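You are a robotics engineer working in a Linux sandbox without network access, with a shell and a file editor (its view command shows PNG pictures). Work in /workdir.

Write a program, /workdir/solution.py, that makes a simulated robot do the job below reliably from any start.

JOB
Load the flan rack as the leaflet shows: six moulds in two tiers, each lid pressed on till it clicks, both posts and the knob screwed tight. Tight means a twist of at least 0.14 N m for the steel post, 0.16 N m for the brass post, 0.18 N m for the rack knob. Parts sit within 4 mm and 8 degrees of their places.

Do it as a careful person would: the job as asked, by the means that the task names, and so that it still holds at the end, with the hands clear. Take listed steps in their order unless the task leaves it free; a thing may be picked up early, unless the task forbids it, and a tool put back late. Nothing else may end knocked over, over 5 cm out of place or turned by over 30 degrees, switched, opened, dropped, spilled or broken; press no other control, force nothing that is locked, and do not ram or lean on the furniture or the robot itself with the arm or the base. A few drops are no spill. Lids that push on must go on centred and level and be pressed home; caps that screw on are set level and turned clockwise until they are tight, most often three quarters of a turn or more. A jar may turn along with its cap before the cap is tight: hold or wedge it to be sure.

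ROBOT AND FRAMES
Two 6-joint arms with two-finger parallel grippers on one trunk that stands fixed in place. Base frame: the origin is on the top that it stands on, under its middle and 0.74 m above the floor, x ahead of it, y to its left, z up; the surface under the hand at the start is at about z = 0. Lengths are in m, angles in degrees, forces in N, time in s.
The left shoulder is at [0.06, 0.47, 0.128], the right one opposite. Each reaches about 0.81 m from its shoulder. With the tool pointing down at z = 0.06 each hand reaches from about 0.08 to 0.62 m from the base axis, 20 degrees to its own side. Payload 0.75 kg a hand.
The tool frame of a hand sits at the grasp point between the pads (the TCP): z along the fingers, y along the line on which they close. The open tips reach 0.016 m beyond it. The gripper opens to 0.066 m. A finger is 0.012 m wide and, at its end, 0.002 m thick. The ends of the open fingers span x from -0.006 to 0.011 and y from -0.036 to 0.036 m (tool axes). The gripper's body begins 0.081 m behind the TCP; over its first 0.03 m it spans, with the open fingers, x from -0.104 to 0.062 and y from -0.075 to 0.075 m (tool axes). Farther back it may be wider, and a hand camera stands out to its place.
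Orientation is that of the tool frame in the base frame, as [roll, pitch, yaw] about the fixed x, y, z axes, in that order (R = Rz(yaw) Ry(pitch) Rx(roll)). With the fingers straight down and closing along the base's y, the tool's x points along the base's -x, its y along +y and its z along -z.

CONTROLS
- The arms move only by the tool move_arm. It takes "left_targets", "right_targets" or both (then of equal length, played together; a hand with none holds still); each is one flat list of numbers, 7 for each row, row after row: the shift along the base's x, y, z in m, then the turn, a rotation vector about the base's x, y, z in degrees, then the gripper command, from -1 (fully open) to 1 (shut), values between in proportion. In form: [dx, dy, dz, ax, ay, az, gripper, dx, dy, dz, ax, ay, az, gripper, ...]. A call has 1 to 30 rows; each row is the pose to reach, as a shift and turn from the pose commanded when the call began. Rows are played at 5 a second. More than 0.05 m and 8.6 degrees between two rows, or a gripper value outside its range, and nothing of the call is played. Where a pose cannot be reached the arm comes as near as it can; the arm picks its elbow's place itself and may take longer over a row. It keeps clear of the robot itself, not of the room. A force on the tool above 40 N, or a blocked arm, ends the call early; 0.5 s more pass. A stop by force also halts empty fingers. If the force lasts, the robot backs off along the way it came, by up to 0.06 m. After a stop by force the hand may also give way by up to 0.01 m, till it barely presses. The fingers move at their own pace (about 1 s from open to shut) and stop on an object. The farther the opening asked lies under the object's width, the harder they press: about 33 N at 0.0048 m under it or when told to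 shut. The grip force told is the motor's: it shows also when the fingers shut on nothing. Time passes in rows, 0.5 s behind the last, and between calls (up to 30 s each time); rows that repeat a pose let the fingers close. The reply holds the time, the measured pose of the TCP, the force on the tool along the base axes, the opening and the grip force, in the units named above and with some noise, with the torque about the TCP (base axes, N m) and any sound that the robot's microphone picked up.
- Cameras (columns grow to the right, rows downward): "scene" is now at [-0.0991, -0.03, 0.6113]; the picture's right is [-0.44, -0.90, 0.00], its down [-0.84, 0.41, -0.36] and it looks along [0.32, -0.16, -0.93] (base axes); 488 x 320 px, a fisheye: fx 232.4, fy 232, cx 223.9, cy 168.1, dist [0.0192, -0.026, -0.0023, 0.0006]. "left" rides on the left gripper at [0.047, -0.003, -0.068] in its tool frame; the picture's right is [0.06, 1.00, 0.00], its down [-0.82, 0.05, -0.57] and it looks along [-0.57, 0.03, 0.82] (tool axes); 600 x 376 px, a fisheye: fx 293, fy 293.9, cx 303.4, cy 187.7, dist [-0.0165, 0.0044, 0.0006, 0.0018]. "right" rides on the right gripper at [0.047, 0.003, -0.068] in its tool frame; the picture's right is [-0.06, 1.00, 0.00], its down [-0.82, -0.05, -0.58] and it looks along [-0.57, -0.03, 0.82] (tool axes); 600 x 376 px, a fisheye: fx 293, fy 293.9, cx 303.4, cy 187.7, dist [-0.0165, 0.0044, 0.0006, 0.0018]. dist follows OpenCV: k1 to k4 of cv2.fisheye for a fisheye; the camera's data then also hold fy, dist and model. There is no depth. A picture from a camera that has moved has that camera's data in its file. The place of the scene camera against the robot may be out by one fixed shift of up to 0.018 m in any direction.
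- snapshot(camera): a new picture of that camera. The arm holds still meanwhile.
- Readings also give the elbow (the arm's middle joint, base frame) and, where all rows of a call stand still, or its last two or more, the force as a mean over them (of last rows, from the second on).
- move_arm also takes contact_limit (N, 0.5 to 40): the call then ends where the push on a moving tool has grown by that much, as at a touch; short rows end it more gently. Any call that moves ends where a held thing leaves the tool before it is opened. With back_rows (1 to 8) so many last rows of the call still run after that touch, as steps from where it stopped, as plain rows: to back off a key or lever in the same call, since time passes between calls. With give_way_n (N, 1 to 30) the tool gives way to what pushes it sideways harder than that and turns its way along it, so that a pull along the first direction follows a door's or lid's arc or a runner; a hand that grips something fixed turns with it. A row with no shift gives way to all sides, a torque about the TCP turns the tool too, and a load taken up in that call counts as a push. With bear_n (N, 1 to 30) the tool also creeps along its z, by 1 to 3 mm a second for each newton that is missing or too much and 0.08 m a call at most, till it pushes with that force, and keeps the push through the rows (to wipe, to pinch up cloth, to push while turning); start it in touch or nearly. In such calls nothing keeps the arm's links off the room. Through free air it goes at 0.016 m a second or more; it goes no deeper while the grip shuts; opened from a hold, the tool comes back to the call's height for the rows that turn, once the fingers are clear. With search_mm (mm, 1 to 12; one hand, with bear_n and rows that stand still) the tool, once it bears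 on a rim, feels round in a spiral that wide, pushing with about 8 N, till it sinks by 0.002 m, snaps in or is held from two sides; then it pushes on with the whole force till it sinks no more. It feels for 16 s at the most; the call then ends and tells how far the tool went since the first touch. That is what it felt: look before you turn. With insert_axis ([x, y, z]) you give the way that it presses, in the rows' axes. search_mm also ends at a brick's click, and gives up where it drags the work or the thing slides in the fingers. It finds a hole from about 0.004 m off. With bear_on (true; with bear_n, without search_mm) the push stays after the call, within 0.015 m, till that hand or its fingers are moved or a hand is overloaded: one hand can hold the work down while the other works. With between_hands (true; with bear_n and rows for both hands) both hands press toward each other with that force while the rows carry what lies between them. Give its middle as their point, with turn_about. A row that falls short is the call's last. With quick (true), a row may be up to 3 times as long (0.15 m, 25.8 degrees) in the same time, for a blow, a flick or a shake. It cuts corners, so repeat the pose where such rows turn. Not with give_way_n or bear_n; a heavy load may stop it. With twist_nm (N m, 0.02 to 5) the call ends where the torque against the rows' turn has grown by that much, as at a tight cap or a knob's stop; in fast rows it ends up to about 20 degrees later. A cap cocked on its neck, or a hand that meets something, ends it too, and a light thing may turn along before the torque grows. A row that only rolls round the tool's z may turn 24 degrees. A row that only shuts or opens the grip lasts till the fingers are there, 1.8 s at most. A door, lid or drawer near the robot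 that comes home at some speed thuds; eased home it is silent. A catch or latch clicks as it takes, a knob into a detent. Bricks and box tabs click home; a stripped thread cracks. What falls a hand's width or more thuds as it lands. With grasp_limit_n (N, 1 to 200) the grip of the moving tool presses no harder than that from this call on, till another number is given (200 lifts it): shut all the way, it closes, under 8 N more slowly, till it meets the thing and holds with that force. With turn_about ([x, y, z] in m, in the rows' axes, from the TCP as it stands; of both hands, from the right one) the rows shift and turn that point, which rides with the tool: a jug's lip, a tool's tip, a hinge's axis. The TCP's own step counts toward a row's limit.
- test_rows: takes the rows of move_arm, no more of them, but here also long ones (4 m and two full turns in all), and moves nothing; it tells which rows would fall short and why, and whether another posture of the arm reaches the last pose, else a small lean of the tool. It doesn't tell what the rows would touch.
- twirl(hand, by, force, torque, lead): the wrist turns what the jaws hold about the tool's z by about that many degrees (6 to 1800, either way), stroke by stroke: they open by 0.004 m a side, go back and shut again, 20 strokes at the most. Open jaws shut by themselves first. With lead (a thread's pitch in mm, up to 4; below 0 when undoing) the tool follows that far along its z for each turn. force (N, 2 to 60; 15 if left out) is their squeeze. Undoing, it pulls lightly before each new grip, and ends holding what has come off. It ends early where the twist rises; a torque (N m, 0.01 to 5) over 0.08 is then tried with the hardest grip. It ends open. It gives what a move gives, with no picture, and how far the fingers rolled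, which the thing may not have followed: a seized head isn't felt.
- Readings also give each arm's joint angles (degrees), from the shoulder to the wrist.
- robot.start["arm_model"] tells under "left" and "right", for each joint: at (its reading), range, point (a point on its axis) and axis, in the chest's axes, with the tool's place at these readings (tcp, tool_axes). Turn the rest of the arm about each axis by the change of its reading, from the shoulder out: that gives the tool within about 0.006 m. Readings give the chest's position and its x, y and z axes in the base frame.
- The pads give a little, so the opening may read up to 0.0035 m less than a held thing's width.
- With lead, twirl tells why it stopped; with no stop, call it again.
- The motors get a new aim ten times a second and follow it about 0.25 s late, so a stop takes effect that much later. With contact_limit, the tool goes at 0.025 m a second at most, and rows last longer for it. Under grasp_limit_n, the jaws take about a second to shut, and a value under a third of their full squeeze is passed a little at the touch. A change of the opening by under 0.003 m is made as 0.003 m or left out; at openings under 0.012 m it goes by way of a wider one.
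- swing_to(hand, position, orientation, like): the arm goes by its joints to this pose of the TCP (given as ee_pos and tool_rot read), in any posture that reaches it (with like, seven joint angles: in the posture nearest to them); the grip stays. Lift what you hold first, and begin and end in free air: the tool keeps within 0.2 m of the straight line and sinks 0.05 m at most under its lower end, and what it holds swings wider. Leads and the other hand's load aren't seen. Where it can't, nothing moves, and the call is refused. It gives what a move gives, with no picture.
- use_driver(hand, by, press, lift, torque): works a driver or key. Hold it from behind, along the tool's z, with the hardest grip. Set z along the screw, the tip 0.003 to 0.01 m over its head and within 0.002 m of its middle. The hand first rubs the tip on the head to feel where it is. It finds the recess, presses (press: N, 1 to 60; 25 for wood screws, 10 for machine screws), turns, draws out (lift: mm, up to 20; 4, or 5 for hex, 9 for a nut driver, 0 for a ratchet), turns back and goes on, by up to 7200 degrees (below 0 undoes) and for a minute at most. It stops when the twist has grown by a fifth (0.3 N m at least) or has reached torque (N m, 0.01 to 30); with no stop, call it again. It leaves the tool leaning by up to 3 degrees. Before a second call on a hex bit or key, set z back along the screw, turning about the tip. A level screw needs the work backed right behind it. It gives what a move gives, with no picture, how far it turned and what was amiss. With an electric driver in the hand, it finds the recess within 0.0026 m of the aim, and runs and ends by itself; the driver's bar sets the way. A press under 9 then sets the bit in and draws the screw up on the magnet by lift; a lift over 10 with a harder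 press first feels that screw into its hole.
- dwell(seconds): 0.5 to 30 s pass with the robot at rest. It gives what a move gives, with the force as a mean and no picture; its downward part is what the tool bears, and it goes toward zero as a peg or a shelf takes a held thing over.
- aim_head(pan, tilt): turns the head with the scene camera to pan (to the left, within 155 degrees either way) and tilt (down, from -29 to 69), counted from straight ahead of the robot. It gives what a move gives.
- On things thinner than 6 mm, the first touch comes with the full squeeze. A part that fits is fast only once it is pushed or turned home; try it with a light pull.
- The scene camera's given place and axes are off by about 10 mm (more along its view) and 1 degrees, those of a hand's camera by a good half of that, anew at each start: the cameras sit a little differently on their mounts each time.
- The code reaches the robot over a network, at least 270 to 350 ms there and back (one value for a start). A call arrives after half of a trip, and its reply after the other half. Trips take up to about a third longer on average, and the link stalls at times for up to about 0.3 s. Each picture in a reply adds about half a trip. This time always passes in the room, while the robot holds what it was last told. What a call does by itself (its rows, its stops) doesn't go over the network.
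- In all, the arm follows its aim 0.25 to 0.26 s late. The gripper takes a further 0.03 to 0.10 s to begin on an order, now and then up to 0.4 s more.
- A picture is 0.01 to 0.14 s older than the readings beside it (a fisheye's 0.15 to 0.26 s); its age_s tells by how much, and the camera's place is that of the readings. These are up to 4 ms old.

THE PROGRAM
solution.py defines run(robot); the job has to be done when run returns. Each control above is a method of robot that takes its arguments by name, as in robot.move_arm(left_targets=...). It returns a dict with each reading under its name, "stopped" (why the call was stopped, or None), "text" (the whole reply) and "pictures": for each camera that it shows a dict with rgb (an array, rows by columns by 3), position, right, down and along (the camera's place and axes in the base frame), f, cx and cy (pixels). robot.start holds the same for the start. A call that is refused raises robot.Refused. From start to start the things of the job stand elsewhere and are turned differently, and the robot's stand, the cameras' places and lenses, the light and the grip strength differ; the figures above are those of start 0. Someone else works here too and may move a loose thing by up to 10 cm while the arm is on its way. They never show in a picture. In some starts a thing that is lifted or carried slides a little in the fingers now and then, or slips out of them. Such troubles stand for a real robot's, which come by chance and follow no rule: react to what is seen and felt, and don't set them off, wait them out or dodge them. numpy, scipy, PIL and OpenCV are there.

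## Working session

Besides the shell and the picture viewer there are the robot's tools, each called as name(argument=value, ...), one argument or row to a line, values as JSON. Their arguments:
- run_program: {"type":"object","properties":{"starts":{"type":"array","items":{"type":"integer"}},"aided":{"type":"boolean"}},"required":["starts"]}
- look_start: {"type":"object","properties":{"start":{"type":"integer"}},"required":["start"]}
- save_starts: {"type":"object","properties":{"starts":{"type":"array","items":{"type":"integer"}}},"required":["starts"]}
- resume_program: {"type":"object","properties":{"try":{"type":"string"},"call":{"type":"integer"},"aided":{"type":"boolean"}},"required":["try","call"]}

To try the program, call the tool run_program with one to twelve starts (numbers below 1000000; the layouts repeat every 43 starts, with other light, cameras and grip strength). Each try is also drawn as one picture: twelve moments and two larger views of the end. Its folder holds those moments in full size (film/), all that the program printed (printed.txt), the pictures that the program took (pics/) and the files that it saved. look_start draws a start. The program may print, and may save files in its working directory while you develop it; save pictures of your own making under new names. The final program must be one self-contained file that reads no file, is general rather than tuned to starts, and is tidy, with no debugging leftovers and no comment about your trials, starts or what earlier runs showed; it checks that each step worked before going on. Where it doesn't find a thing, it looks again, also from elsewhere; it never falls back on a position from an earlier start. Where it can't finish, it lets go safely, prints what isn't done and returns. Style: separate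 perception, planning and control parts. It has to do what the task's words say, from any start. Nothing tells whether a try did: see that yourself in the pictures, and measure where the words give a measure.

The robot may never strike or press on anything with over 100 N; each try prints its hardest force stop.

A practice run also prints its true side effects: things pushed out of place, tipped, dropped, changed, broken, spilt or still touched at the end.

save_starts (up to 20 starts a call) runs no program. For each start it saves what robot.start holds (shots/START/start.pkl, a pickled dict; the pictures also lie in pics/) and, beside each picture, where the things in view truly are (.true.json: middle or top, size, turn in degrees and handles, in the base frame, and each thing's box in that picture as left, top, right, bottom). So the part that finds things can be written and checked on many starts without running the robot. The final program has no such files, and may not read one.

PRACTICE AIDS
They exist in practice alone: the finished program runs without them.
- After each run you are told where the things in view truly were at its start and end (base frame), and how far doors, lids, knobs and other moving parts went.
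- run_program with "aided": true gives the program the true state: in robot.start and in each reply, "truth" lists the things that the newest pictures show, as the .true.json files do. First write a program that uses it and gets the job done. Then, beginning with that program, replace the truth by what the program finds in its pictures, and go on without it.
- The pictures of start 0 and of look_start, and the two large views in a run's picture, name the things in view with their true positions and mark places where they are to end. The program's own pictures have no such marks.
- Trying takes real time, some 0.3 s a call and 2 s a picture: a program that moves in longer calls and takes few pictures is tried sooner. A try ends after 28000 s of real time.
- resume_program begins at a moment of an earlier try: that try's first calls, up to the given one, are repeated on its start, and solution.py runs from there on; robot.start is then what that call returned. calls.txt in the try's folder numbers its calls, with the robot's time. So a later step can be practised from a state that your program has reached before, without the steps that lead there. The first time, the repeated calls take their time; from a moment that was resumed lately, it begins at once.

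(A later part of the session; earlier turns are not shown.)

```bash
cd /workdir && ls -la . src dev my runs && cat src/a_geometry.py
```

```text
.:
total 76
drwxr-xr-x  9 agent agent  4096 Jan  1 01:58 .
drwxr-xr-x 22 root  root   4096 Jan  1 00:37 ..
drwxr-xr-x  2 agent agent  4096 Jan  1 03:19 dev
drwxr-xr-x  2 agent agent  4096 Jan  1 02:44 my
drwxr-xr-x  2 agent agent  4096 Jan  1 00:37 pics
drwxr-xr-x 22 agent agent  4096 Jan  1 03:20 runs
drwxr-xr-x 22 agent agent  4096 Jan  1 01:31 shots
-rw-r--r--  1 agent agent 36762 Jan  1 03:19 solution.py
drwxr-xr-x  2 agent agent  4096 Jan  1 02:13 src
drwxr-xr-x  3 agent agent  4096 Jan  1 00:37 start0

dev:
total 72
drwxr-xr-x 2 agent agent  4096 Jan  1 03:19 .
drwxr-xr-x 9 agent agent  4096 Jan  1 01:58 ..
-rw-r--r-- 1 agent agent  1592 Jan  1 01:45 e1.py
-rw-r--r-- 1 agent agent  2614 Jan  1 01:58 e2.py
-rw-r--r-- 1 agent agent  9631 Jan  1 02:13 e3.py
-rw-r--r-- 1 agent agent 14493 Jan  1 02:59 e4.py
-rw-r--r-- 1 agent agent  3518 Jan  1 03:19 e5.py
-rw-r--r-- 1 agent agent  2905 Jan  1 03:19 harness.py
-rw-r--r-- 1 agent agent  1351 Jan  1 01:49 kin.py
-rw-r--r-- 1 agent agent  7468 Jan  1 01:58 tmp_parts.py
-rw-r--r-- 1 agent agent  3203 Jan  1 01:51 vis.py
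-rw-r--r-- 1 agent agent  2175 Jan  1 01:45 x0.py

my:
total 13944
drwxr-xr-x 2 agent agent    4096 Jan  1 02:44 .
drwxr-xr-x 9 agent agent    4096 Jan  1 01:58 ..
-rw-r--r-- 1 agent agent 4758286 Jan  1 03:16 a.png
-rw-r--r-- 1 agent agent 1140949 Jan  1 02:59 b.png
-rw-r--r-- 1 agent agent    4217 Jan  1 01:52 basefit.py
-rw-r--r-- 1 agent agent     161 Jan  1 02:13 build.sh
-rw-r--r-- 1 agent agent   30339 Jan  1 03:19 core.py
-rw-r--r-- 1 agent agent    2757 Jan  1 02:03 dims.py
-rw-r--r-- 1 agent agent    3429 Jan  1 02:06 dims2.py
-rw-r--r-- 1 agent agent    1201 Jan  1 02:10 draw.py
-rw-r--r-- 1 agent agent     402 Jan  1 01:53 err.py
-rw-r--r-- 1 agent agent    1837 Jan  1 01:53 errfit.py
-rw-r--r-- 1 agent agent    2216 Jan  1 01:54 fing.py
-rw-r--r-- 1 agent agent    1948 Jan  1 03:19 fits.py
-rw-r--r-- 1 agent agent     642 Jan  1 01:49 fr.py
-rw-r--r-- 1 agent agent     416 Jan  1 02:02 j.py
-rw-r--r-- 1 agent agent      63 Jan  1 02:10 mk.sh
-rw-r--r-- 1 agent agent 4973271 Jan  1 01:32 mont.png
-rw-r--r-- 1 agent agent     679 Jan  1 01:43 mont.py
-rw-r--r-- 1 agent agent  207671 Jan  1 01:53 poses.pkl
-rw-r--r-- 1 agent agent 1516775 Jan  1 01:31 s0.png
-rw-r--r-- 1 agent agent 1556479 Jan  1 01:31 s1.png
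-rw-r--r-- 1 agent agent     524 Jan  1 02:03 show.py
-rw-r--r-- 1 agent agent    1418 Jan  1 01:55 stiff.py
-rw-r--r-- 1 agent agent    1133 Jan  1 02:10 t1.py
-rw-r--r-- 1 agent agent    2280 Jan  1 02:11 t2.py

runs:
total 88
drwxr-xr-x 22 agent agent 4096 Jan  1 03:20 .
drwxr-xr-x  9 agent agent 4096 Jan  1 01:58 ..
drwxr-xr-x  3 agent agent 4096 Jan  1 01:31 002_start1
drwxr-xr-x  4 agent agent 4096 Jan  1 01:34 003_start1
drwxr-xr-x  4 agent agent 4096 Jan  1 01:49 004_start1
drwxr-xr-x  4 agent agent 4096 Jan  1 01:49 004_start2
drwxr-xr-x  4 agent agent 4096 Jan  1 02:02 005_start1
drwxr-xr-x  4 agent agent 4096 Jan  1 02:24 006_start1
drwxr-xr-x  4 agent agent 4096 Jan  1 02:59 007_start1
drwxr-xr-x  4 agent agent 4096 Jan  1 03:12 008_start1
drwxr-xr-x  4 agent agent 4096 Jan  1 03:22 009_start0
drwxr-xr-x  4 agent agent 4096 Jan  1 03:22 009_start11
drwxr-xr-x  4 agent agent 4096 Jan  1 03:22 009_start12
drwxr-xr-x  4 agent agent 4096 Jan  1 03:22 009_start14
drwxr-xr-x  4 agent agent 4096 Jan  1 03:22 009_start16
drwxr-xr-x  4 agent agent 4096 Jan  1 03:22 009_start18
drwxr-xr-x  4 agent agent 4096 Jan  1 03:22 009_start2
drwxr-xr-x  4 agent agent 4096 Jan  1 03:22 009_start3
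drwxr-xr-x  4 agent agent 4096 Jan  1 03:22 009_start4
drwxr-xr-x  4 agent agent 4096 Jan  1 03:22 009_start5
drwxr-xr-x  4 agent agent 4096 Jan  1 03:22 009_start7
drwxr-xr-x  4 agent agent 4096 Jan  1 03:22 009_start9

src:
total 44
drwxr-xr-x 2 agent agent  4096 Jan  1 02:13 .
drwxr-xr-x 9 agent agent  4096 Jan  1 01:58 ..
-rw-r--r-- 1 agent agent  4329 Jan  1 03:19 a_geometry.py
-rw-r--r-- 1 agent agent  7697 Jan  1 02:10 b_picture.py
-rw-r--r-- 1 agent agent 11111 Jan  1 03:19 c_parts.py
-rw-r--r-- 1 agent agent  7202 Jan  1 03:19 e_arm.py
"""Load the flan rack: two tiers of three lidded moulds, two posts, shelf, cover and knob.

The file has four parts: geometry, perception, planning and control, followed by the job itself.
Poses are 4 x 4 matrices in the robot's base frame; lengths are in m, angles in rad.
"""
from collections import namedtuple
from functools import partial

import cv2
import numpy as np
from scipy.ndimage import gaussian_filter1d
from scipy.optimize import least_squares
from scipy.spatial.transform import Rotation

# ======================================================================================
# Geometry
# ======================================================================================
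MM = 0.001
DEG = np.pi / 180
UP = np.array([0.0, 0.0, 1.0])


class Trouble(Exception):
    """A step did not work."""


def rot(vector):
    return cv2.Rodrigues(np.array(vector, float))[0]


def rotvec(matrix):
    return Rotation.from_matrix(matrix).as_rotvec()


def pose(position=(0, 0, 0), rotation=None):
    frame = np.eye(4)
    frame[:3, 3] = position
    if rotation is not None:
        frame[:3, :3] = rotation
    return frame


def inverse(frame):
    return pose(-frame[:3, :3].T @ frame[:3, 3], frame[:3, :3].T)


def apply(frame, points):
    return np.asarray(points) @ frame[:3, :3].T + frame[:3, 3]


def nudged(frame, step):
    """The frame shifted by step[:3] and turned about its own origin by step[3:]."""
    return pose(frame[:3, 3] + step[:3], rot(step[3:]) @ frame[:3, :3])


def step_between(start, end):
    return np.r_[end[:3, 3] - start[:3, 3], rotvec(end[:3, :3] @ start[:3, :3].T)]


def raised(frame, height):
    return pose(frame[:3, 3] + height * UP, frame[:3, :3])


def upright(position, yaw=0.0):
    return pose(position, rot(yaw * UP))


def yaw_of(frame):
    return np.arctan2(frame[1, 0] - frame[0, 1], frame[0, 0] + frame[1, 1])


def tilt_of(frame):
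    return np.arccos(np.clip(frame[2, 2], -1, 1))


def wrap(angle, period=2 * np.pi):
    return (angle + period / 2) % period - period / 2


def heading(angle):
    return np.stack([np.cos(angle), np.sin(angle), 0 * angle], -1)


def flat_distance(a, b):
    return np.hypot(a[0] - b[0], a[1] - b[1])


def tool_rotation(yaw, lean=0.0):
    """Fingers down, the camera looking toward yaw, the tips leaning that way by lean."""
    return rot(yaw * UP) @ rot([0, -lean, 0]) @ np.diag([-1.0, 1.0, -1.0])


def tool_yaw(tool):
    return yaw_of(tool[:3, :3] @ tool_rotation(0))


class Kinematics:
    """The six moving joints of one arm, from the robot's own arm model."""

    JOINTS = [0, 1, 3, 4, 5, 6]

    def __init__(self, model, chest):
        def pick(key):
            return np.array(model[key], float)[self.JOINTS]
        self.home = pick('at') * DEG
        self.points = pick('point') + chest
        self.axes = pick('axis') / np.linalg.norm(pick('axis'), axis=1)[:, None]
        self.low, self.high = pick('range').T * DEG
        axes = Rotation.from_matrix(np.array(model['tool_axes']).T).as_matrix()
        self.tool = pose(np.array(model['tcp']) + chest, axes)
        self.axes[5] = axes[:, 2] * np.sign(self.axes[5] @ axes[:, 2])
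        self.points[5] = self.tool[:3, 3]
        self.shoulder = self.points[1]

    def chain(self, q):
        """The tool's pose and its Jacobian."""
        turn, shift, points, axes = np.eye(3), np.zeros(3), [], []
        for axis, point, angle in zip(self.axes, self.points, q - self.home):
            points.append(turn @ point + shift)
            axes.append(turn @ axis)
            turn = turn @ rot(axis * angle)
            shift = points[-1] - turn @ point
        tool = pose(shift, turn) @ self.tool
        return tool, np.vstack([np.cross(axes, tool[:3, 3] - points).T, np.array(axes).T])

    def forward(self, q):
        return self.chain(q)[0]

    def solve(self, target, seed):
        """Joint angles near the seed that give this pose, or None."""
        q = np.array(seed, float)
        for _ in range(25):
            tool, jacobian = self.chain(q)
            error = step_between(tool, target)
            if np.abs(error).max() < 1e-6:
                return q
            change = np.linalg.solve(jacobian.T @ jacobian + 1e-7 * np.eye(6), jacobian.T @ error)
            q += change * min(1.0, 0.5 / np.abs(change).max())
        return None
```

```bash
cd /workdir && cat src/b_picture.py src/c_parts.py
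```

```text
# ======================================================================================
# Perception: pictures and edge fitting
# ======================================================================================
Edges = namedtuple('Edges', 'points along outward channel sign strength')
Fit = namedtuple('Fit', 'pose support spread information')


class Picture:
    """A fisheye picture with the pose of its camera (x right, y down, z along the view)."""

    def __init__(self, data):
        self.rgb = data['rgb'].astype(np.float32)
        self.focal = np.array([data['f'], data.get('fy', data['f'])])
        self.centre = np.array([data['cx'], data['cy']])
        self.dist = np.array(data['dist'], float)
        axes = np.array([data['right'], data['down'], data['along']], float).T
        self.pose = pose(data['position'], Rotation.from_matrix(axes).as_matrix())
        self.channels = {}
        self.hidden = np.zeros(self.rgb.shape[:2], np.float32)

    def pixels(self, points):
        """Pixels of points given in the camera's frame."""
        radius = np.maximum(np.hypot(points[..., 0], points[..., 1]), 1e-9)
        angle = np.arctan2(radius, points[..., 2])
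        bent = angle * (1 + angle ** 2 * np.polyval(self.dist[::-1], np.minimum(angle, 1.4) ** 2))
        return points[..., :2] * (bent / radius)[..., None] * self.focal + self.centre

    def project(self, points):
        return self.pixels(apply(inverse(self.pose), points))

    def channel(self, name):
        if name == 'colour':
            return self.rgb
        if name not in self.channels:
            red, green, blue = self.rgb.transpose(2, 0, 1)
            total = red + green + blue + 30
            mix = {'warm': red - blue, 'red': red - green, 'green': green - (red + blue) / 2,
                   'yellow': green - blue}
            if name in mix:
                self.channels[name] = 3 * mix[name] / total
            else:
                self.channels[name] = total / 300 if name == 'light' else np.log(total)
        return self.channels[name]

    def sample(self, image, pixels):
        grid = pixels.reshape(-1, pixels.shape[-2], 2).astype(np.float32)
        values = cv2.remap(image, grid[..., 0], grid[..., 1], cv2.INTER_LINEAR,
                           borderMode=cv2.BORDER_REPLICATE)
        return values.reshape(pixels.shape[:-1] + image.shape[2:])

    def shows(self, pixels):
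        """Which pixels lie inside the lens's image and are not behind the fingers."""
        height, width = self.hidden.shape
        inside = np.all((pixels > 3) & (pixels < [width - 4, height - 4]), axis=-1)
        inside &= np.linalg.norm((pixels - self.centre) / self.focal, axis=-1) < 1.04
        return inside & (self.sample(self.hidden, pixels) < 0.01)

    def find_edges(self, frame, edges, reach):
        """Search across each model edge; gives the pixels found, their normals and masks."""
        local = inverse(self.pose) @ frame
        at = self.pixels(apply(local, edges.points))
        along = self.pixels(apply(local, edges.points + 1e-4 * edges.along)) - at
        along /= np.linalg.norm(along, axis=1)[:, None] + 1e-12
        normal = along[:, ::-1] * [1, -1]
        outward = self.pixels(apply(local, edges.points + 1e-4 * edges.outward)) - at
        normal *= np.where((outward * normal).sum(1) < 0, -1, 1)[:, None]
        offsets = np.arange(-reach - 2, reach + 2.01, 0.5)
        grid = at[:, None] + offsets[None, :, None] * normal[:, None]
        image = self.channel(edges.channel)
        profile = sum(self.sample(image, grid + side * along[:, None])
                      for side in (-1.5, -0.5, 0.5, 1.5)) / 4
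        slope = 2 * gaussian_filter1d(profile, 1.6, axis=1, order=1, mode='nearest')
        if edges.channel == 'colour':
            slope = np.linalg.norm(slope, axis=2) / (profile.mean((1, 2))[:, None] + 10)
        slope = slope * edges.sign if edges.sign else np.abs(slope)
        merit = slope * np.exp(-0.5 * (offsets / (1.2 * reach)) ** 2)
        best = merit[:, 4:-4].argmax(1) + 4
        before, peak, after = (slope[np.arange(len(at)), best + k] for k in (-1, 0, 1))
        fine = np.clip(0.5 * (before - after) / (before - 2 * peak + after - 1e-12), -0.5, 0.5)
        found = at + (offsets[best] + 0.5 * fine)[:, None] * normal
        visible = self.shows(at)
        good = (peak >= np.maximum(before, after)) & (peak > edges.strength)
        return found, normal, visible & good & self.shows(found), visible


def circle_edges(radius, height, channel, sign, strength, count=72, centre=(0, 0)):
    outward = heading(np.arange(count) * 2 * np.pi / count)
    points = radius * outward + [centre[0], centre[1], height]
    return Edges(points, np.cross(UP, outward), outward, channel, sign, strength)


def line_edges(start, end, outward, channel, sign, strength, count=12, margin=0.1):
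    start, end = np.array(start, float), np.array(end, float)
    points = start + np.linspace(margin, 1 - margin, count)[:, None] * (end - start)
    along = np.tile((end - start) / np.linalg.norm(end - start), (count, 1))
    return Edges(points, along, np.tile(outward, (count, 1)), channel, sign, strength)


def only(edges, keep):
    return edges._replace(points=edges.points[keep], along=edges.along[keep],
                          outward=edges.outward[keep])


def facing(edges, eye):
    """How squarely each edge's outward side faces the eye, seen from above (tangent of the angle)."""
    sight = eye - edges.points
    return (sight * edges.outward).sum(1) / np.maximum(np.abs(sight[:, 2]), 1e-6)


def fit_edges(picture, model, guess, sigma, reaches, covered=None):
    """Fit a pose so that the model's edges lie on those in the picture.

    model(eye) lists the edges seen from a point in the model's frame; sigma is how far the
    pose may lie from the guess; covered(points) tells which points other parts hide.
    """
    step, to_camera = np.zeros(6), inverse(picture.pose)
    for reach in reaches:
        frame = nudged(guess, step)
        matches, visible = [], 0
        for edges in model(apply(inverse(frame), picture.pose[:3, 3])):
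            if covered is not None and len(edges.points):
                edges = only(edges, ~covered(apply(frame, edges.points)))
            if len(edges.points):
                found, normal, good, shown = picture.find_edges(frame, edges, reach)
                matches.append(np.hstack([edges.points, found, normal])[good])
                visible += shown.sum()
        if sum(map(len, matches)) < 8:
            return Fit(guess, 0.0, np.inf, np.zeros((6, 6)))
        points, found, normal = np.split(np.vstack(matches), [3, 5], axis=1)

        def misses(change):
            seen = picture.pixels(apply(to_camera @ nudged(guess, change), points))
            return ((seen - found) * normal).sum(1)

        for scale in np.maximum(reach * np.array([0.6, 0.35, 0.2, 0.12, 0.12]), 0.35):
            miss = misses(step)
            slopes = np.array([misses(step + 1e-6 * unit) - miss for unit in np.eye(6)]).T / 1e-6
            weight = 1 / (1 + (miss / scale) ** 2) / max(scale, 0.6) ** 2
            information = slopes.T @ (slopes * weight[:, None])
            step = step - np.linalg.solve(information + np.diag(sigma ** -2.0),
                                          slopes.T @ (weight * miss) + step / sigma ** 2)
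    miss = np.abs(misses(step))
    spread = np.sqrt(np.diag(np.linalg.inv(information + np.diag(sigma ** -2.0))))
    return Fit(nudged(guess, step), (miss < 0.9).sum() / max(visible, 1), spread, information)


def sigmas(flat, height, tilt, turn):
    return np.array([flat, flat, height, tilt, tilt, turn], float)


# ======================================================================================
# Perception: the parts (each in its own frame, with the origin in the middle of its foot)
# ======================================================================================
PLATE_RADIUS = 90 * MM
RING_CIRCLE = 56 * MM
BASE_TOP = 14 * MM
SHEET = 2 * MM
HUB_TOP = 14 * MM
STEEL_BODY, BRASS_BODY, STUD = 68 * MM, 57 * MM, 24 * MM
MOULD_TOP = 42 * MM
LID_SEAT = 36.8 * MM
TRAY_FLOOR = 6 * MM

Kind = namedtuple('Kind', 'name solids edges width tips squeeze')


def arc(radius, height, eye, low=-np.inf, high=np.inf, channel='colour', sign=1, strength=0.03,
        count=48, centre=(0, 0)):
    """That part of a circle whose outside faces the eye by between low and high."""
    edges = circle_edges(radius, height, channel, sign, strength, count, centre)
    faces = facing(edges, eye)
    return only(edges, (faces > low) & (faces < high))


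def flanks(radius, low, high, eye, count=12):
    """The two outlines of an upright cylinder."""
    spread = np.arccos(min(radius / np.hypot(eye[0], eye[1]), 1.0))
    sides = heading(np.arctan2(eye[1], eye[0]) + np.array([spread, -spread]))
    return [line_edges(radius * side + low * UP, radius * side + high * UP, side, 'colour', 1, 0.025,
                       count) for side in sides]


def ring_centres(top):
    return RING_CIRCLE * heading(np.arange(3) * 120 * DEG) + top * UP


def ring_edges(top, eye):
    walls = ((23.1, 0, -np.inf, -0.1, -1), (24.5, 6.8, -np.inf, -0.1, 1),
             (26, 0, 0.3, np.inf, 1), (26, 6.8, 0.3, np.inf, -1))
    return [arc(radius * MM, top + height * MM, eye, low, high, 'shade', sign, 0.03, 40, centre)
            for centre in ring_centres(top) for radius, height, low, high, sign in walls]


def hub_edges(eye):
    return [arc(11 * MM, HUB_TOP, eye, strength=0.02, count=36),
            arc(3.5 * MM, HUB_TOP, eye, count=24)]


def hole_edges(centres, eye):
    return [arc(3 * MM, SHEET, eye, low=0, count=12, centre=centre) for centre in centres]


def base_edges(eye):
    return [arc(PLATE_RADIUS, BASE_TOP, eye, channel='warm', strength=0.02, count=120)
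            ] + ring_edges(BASE_TOP, eye)


def shelf_edges(eye):
    return [arc(PLATE_RADIUS, SHEET, eye, count=120)] + ring_edges(SHEET, eye) + hub_edges(eye)


def cover_edges(eye):
    return [arc(PLATE_RADIUS, SHEET, eye, channel='warm', strength=0.04, count=120)] + hub_edges(eye)


def mould_edges(eye):
    return [arc(26.8 * MM, MOULD_TOP, eye, count=72), arc(24.7 * MM, 35.8 * MM, eye, high=-0.2, count=72),
            arc(22 * MM, 0, eye, low=0.3)]


def lid_edges(eye):
    return [arc(29.8 * MM, 6 * MM, eye, high=0, channel='red', sign=-1, count=72),
            arc(29.8 * MM, 0, eye, low=0.02, channel='red', sign=-1, count=72),
            arc(8.6 * MM, 20.7 * MM, eye, channel='shade', sign=0, strength=0.02, count=30)]


def post_edges(body, eye):
    shoulder = arc(9.5 * MM, body, eye, count=40)
    stud = [(np.eye(4), 3 * MM, body, body + STUD)]
    return ([only(shoulder, ~behind(eye, shoulder.points, stud)), arc(9.5 * MM, 0, eye, low=0.15, count=30),
             arc(3 * MM, body + STUD - MM, eye, high=-0.1, count=20)]
            + flanks(9.5 * MM, 0, body, eye, 20) + flanks(3 * MM, body, body + STUD, eye, 10))


def knob_edges(eye):
    return [arc(15.9 * MM, 28 * MM, eye, high=0.45, channel='shade', count=60)]


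def kind(name, solids, edges, width=0, tips=0, squeeze=0):
    """solids: cylinders (radius, from, to); tips: how high the finger tips hold it; all in mm."""
    return Kind(name, tuple(tuple(size * MM for size in solid) for solid in solids), edges,
                width * MM, tips * MM, squeeze)


BASE = kind('base', [(90, 0, 14), (3, 14, 26)], base_edges)
SHELF = kind('shelf', [(90, 0, 2), (11, 2, 14)], shelf_edges, 22, 4, 30)
COVER = kind('cover', [(90, 0, 2), (11, 2, 14)], cover_edges, 22, 4, 30)
MOULD = kind('mould', [(24, 0, 20), (27, 20, 42)], mould_edges, 51, 22, 15)
LID = kind('lid', [(30, 0, 7), (8.7, 7, 21)], lid_edges, 16, 9, 25)
STEEL = kind('steel post', [(9.5, 0, 68), (3, 68, 92)], partial(post_edges, STEEL_BODY), 19, 46, 30)
BRASS = kind('brass post', [(9.5, 0, 57), (3, 57, 81)], partial(post_edges, BRASS_BODY), 19, 34, 30)
KNOB = kind('knob', [(11, 0, 19), (16.5, 19, 29)], knob_edges, 32, 14, 30)


class Thing:
    """A part and where it was last seen."""

    def __init__(self, of_kind, at):
        self.kind, self.pose = of_kind, at

    @property
    def position(self):
        return self.pose[:3, 3]

    @property
    def top(self):
        return self.pose[2, 3] + self.kind.solids[-1][2]

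    def solids(self):
        return [(self.pose,) + solid for solid in self.kind.solids]


def behind(eye, points, solids, margin=1.2 * MM):
    """Which points have one of the cylinders between them and the eye."""
    hidden = np.zeros(len(points), bool)
    for frame, radius, low, high in solids:
        start = apply(inverse(frame), eye)
        sight = apply(inverse(frame), points) - start
        crossings = (np.array([[low], [high]]) - start[2]) / np.where(sight[:, 2] == 0, 1e-9, sight[:, 2])
        enter, leave = np.clip(np.sort(crossings, axis=0), 0, 0.998)
        nearest = np.clip(-sight[:, :2] @ start[:2] / ((sight[:, :2] ** 2).sum(1) + 1e-12), enter, leave)
        miss = np.linalg.norm(start[:2] + nearest[:, None] * sight[:, :2], axis=1)
        hidden |= (leave > enter) & (miss < radius + margin)
    return hidden


# ======================================================================================
# Perception: the robot's own fingers
# ======================================================================================
TIP = np.array([2.5, 0, 16]) * MM


def finger_corners(gap, side, heights):
    """The four corners of a finger's cross-section, at these heights over its tip (tool frame)."""
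    front, back = -1.42 * MM - 0.36 * heights, 8.53 * MM + 0.192 * heights
    inner, outer = gap / 2 + 0.1 * heights, gap / 2 + 1.68 * MM + 0.46 * heights
    return np.array([np.c_[x, side * y, TIP[2] - heights]
                     for x, y in ((front, inner), (back, inner), (back, outer), (front, outer))])


def finger_edges(gap):
    edges = []
    for side in (1, -1):
        front, back, outer, _ = finger_corners(gap, side, np.array([0, 25, 40]) * MM)
        edges += [line_edges(back[0], front[0], [0, -side, 0], 'light', 1, 0.04, 10, 0.2),
                  line_edges(front[0], front[2], [0, -side, 0], 'light', 1, 0.04, 20, 0.06),
                  line_edges(outer[0], outer[1], [1, side, 0], 'light', 1, 0.04, 16, 0.06)]
    return edges


def hide_fingers(picture, tool, gap):
    mask = np.zeros(picture.hidden.shape, np.uint8)
    for side in (1, -1):
        outline = picture.project(apply(tool, finger_corners(gap, side, np.arange(0, 73, 8) * MM)))
        for k in range(outline.shape[1] - 1):
            hull = cv2.convexHull(outline[:, k:k + 2].reshape(-1, 2).round().astype(np.int32))
            cv2.fillConvexPoly(mask, hull, 1)
    picture.hidden = cv2.dilate(mask, np.ones((9, 9), np.uint8)).astype(np.float32)


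def locate_fingers(picture, tool, gap):
    edges = finger_edges(gap)
    points, outward = (np.vstack([e[field] for e in edges]) for field in (0, 2))
    steps = np.arange(-15, 15.1, 1.5) * MM
    shifts = np.stack(np.meshgrid(steps, steps, steps), -1).reshape(-1, 1, 3)
    outside, inside = (picture.sample(picture.channel('shade'),
                                      picture.project(apply(tool, points + shifts + side * outward)))
                       for side in (1.2 * MM, -1.2 * MM))
    best = shifts[np.clip(outside - inside, -1, 1).sum(1).argmax(), 0]
    return fit_edges(picture, lambda eye: edges, tool @ pose(best),
                     sigmas(10 * MM, 10 * MM, 0.7 * DEG, 0.7 * DEG), (6, 4, 2, 2))


# ======================================================================================
# Perception: locating a part whose place is roughly known
# ======================================================================================
def edge_contrast(picture, edges, frames):
    """For each of many trial frames, how much of an edge shows at each model point (0 to 1)."""
    local = inverse(picture.pose) @ frames
    turned = local[:, :3, :3].transpose(0, 2, 1)
    at = picture.pixels(edges.points @ turned + local[:, None, :3, 3])
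    middle = local[len(local) // 2]
    along, outward = (picture.pixels(apply(middle, edges.points + 1e-4 * way))
                      - picture.pixels(apply(middle, edges.points)) for way in (edges.along, edges.outward))
    normal = along[:, ::-1] * [1, -1] / (np.linalg.norm(along, axis=1)[:, None] + 1e-12)
    normal *= np.where((outward * normal).sum(1) < 0, -1.5, 1.5)[:, None]
    image = cv2.GaussianBlur(picture.channel(edges.channel), (0, 0), 0.9)
    outside, inside = picture.sample(image, at + normal), picture.sample(image, at - normal)
    slope = (outside - inside) / 3
    if edges.channel == 'colour':
        slope = np.linalg.norm(slope, axis=-1) / ((outside + inside).mean(-1) / 2 + 10)
    slope = slope * edges.sign if edges.sign else np.abs(slope)
    return np.tanh(np.maximum(slope, 0) / (2 * edges.strength)) * picture.shows(at)


def best_frame(picture, of_kind, frames, blockers=()):
    """That one of the trial frames in which the part's edges show best."""
    middle, eye = frames[len(frames) // 2], picture.pose[:3, 3]
    score = np.zeros(len(frames))
    for edges in of_kind.edges(apply(inverse(middle), eye)):
        if len(edges.points):
            edges = only(edges, ~behind(eye, apply(middle, edges.points), blockers))
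        if len(edges.points):
            score += edge_contrast(picture, edges, frames).sum(1)
    return frames[score.argmax()]


def shifted_frames(frame, *ranges):
    """The frame at every point of a grid of shifts along the base's axes."""
    shifts = np.stack(np.meshgrid(*ranges, indexing='ij'), -1).reshape(-1, 3)
    frames = np.tile(frame, (len(shifts), 1, 1))
    frames[:, :3, 3] += shifts
    return frames


def span(half, step):
    count = int(round(half / step))
    return np.arange(-count, count + 1) * step


def locate(picture, of_kind, guess, sigma, blockers=(), reaches=(4, 3, 2, 2)):
    eye = picture.pose[:3, 3]
    return fit_edges(picture, of_kind.edges, guess, sigma, reaches,
                     lambda points: behind(eye, points, blockers))


def ring_yaw(picture, frame, top):
    """The turn of a plate that puts its rings on the dark circles in the picture."""
    yaws = np.arange(120) * DEG
    centres = RING_CIRCLE * heading(yaws[:, None] + np.arange(3) * 120 * DEG) + (top + 3.4 * MM) * UP
    around = heading(np.arange(40) * 9 * DEG)
    pixels = [picture.project(apply(frame, centres[:, :, None] + radius * MM * around))
              for radius in (18, 24.2, 31)]
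    inside, wall, outside = (picture.sample(picture.channel('shade'), at) for at in pixels)
    seen = picture.shows(pixels[0]) & picture.shows(pixels[2])
    return yaws[(np.clip(np.minimum(inside, outside) - wall, -0.2, 0.2) * seen).sum((1, 2)).argmax()]
```

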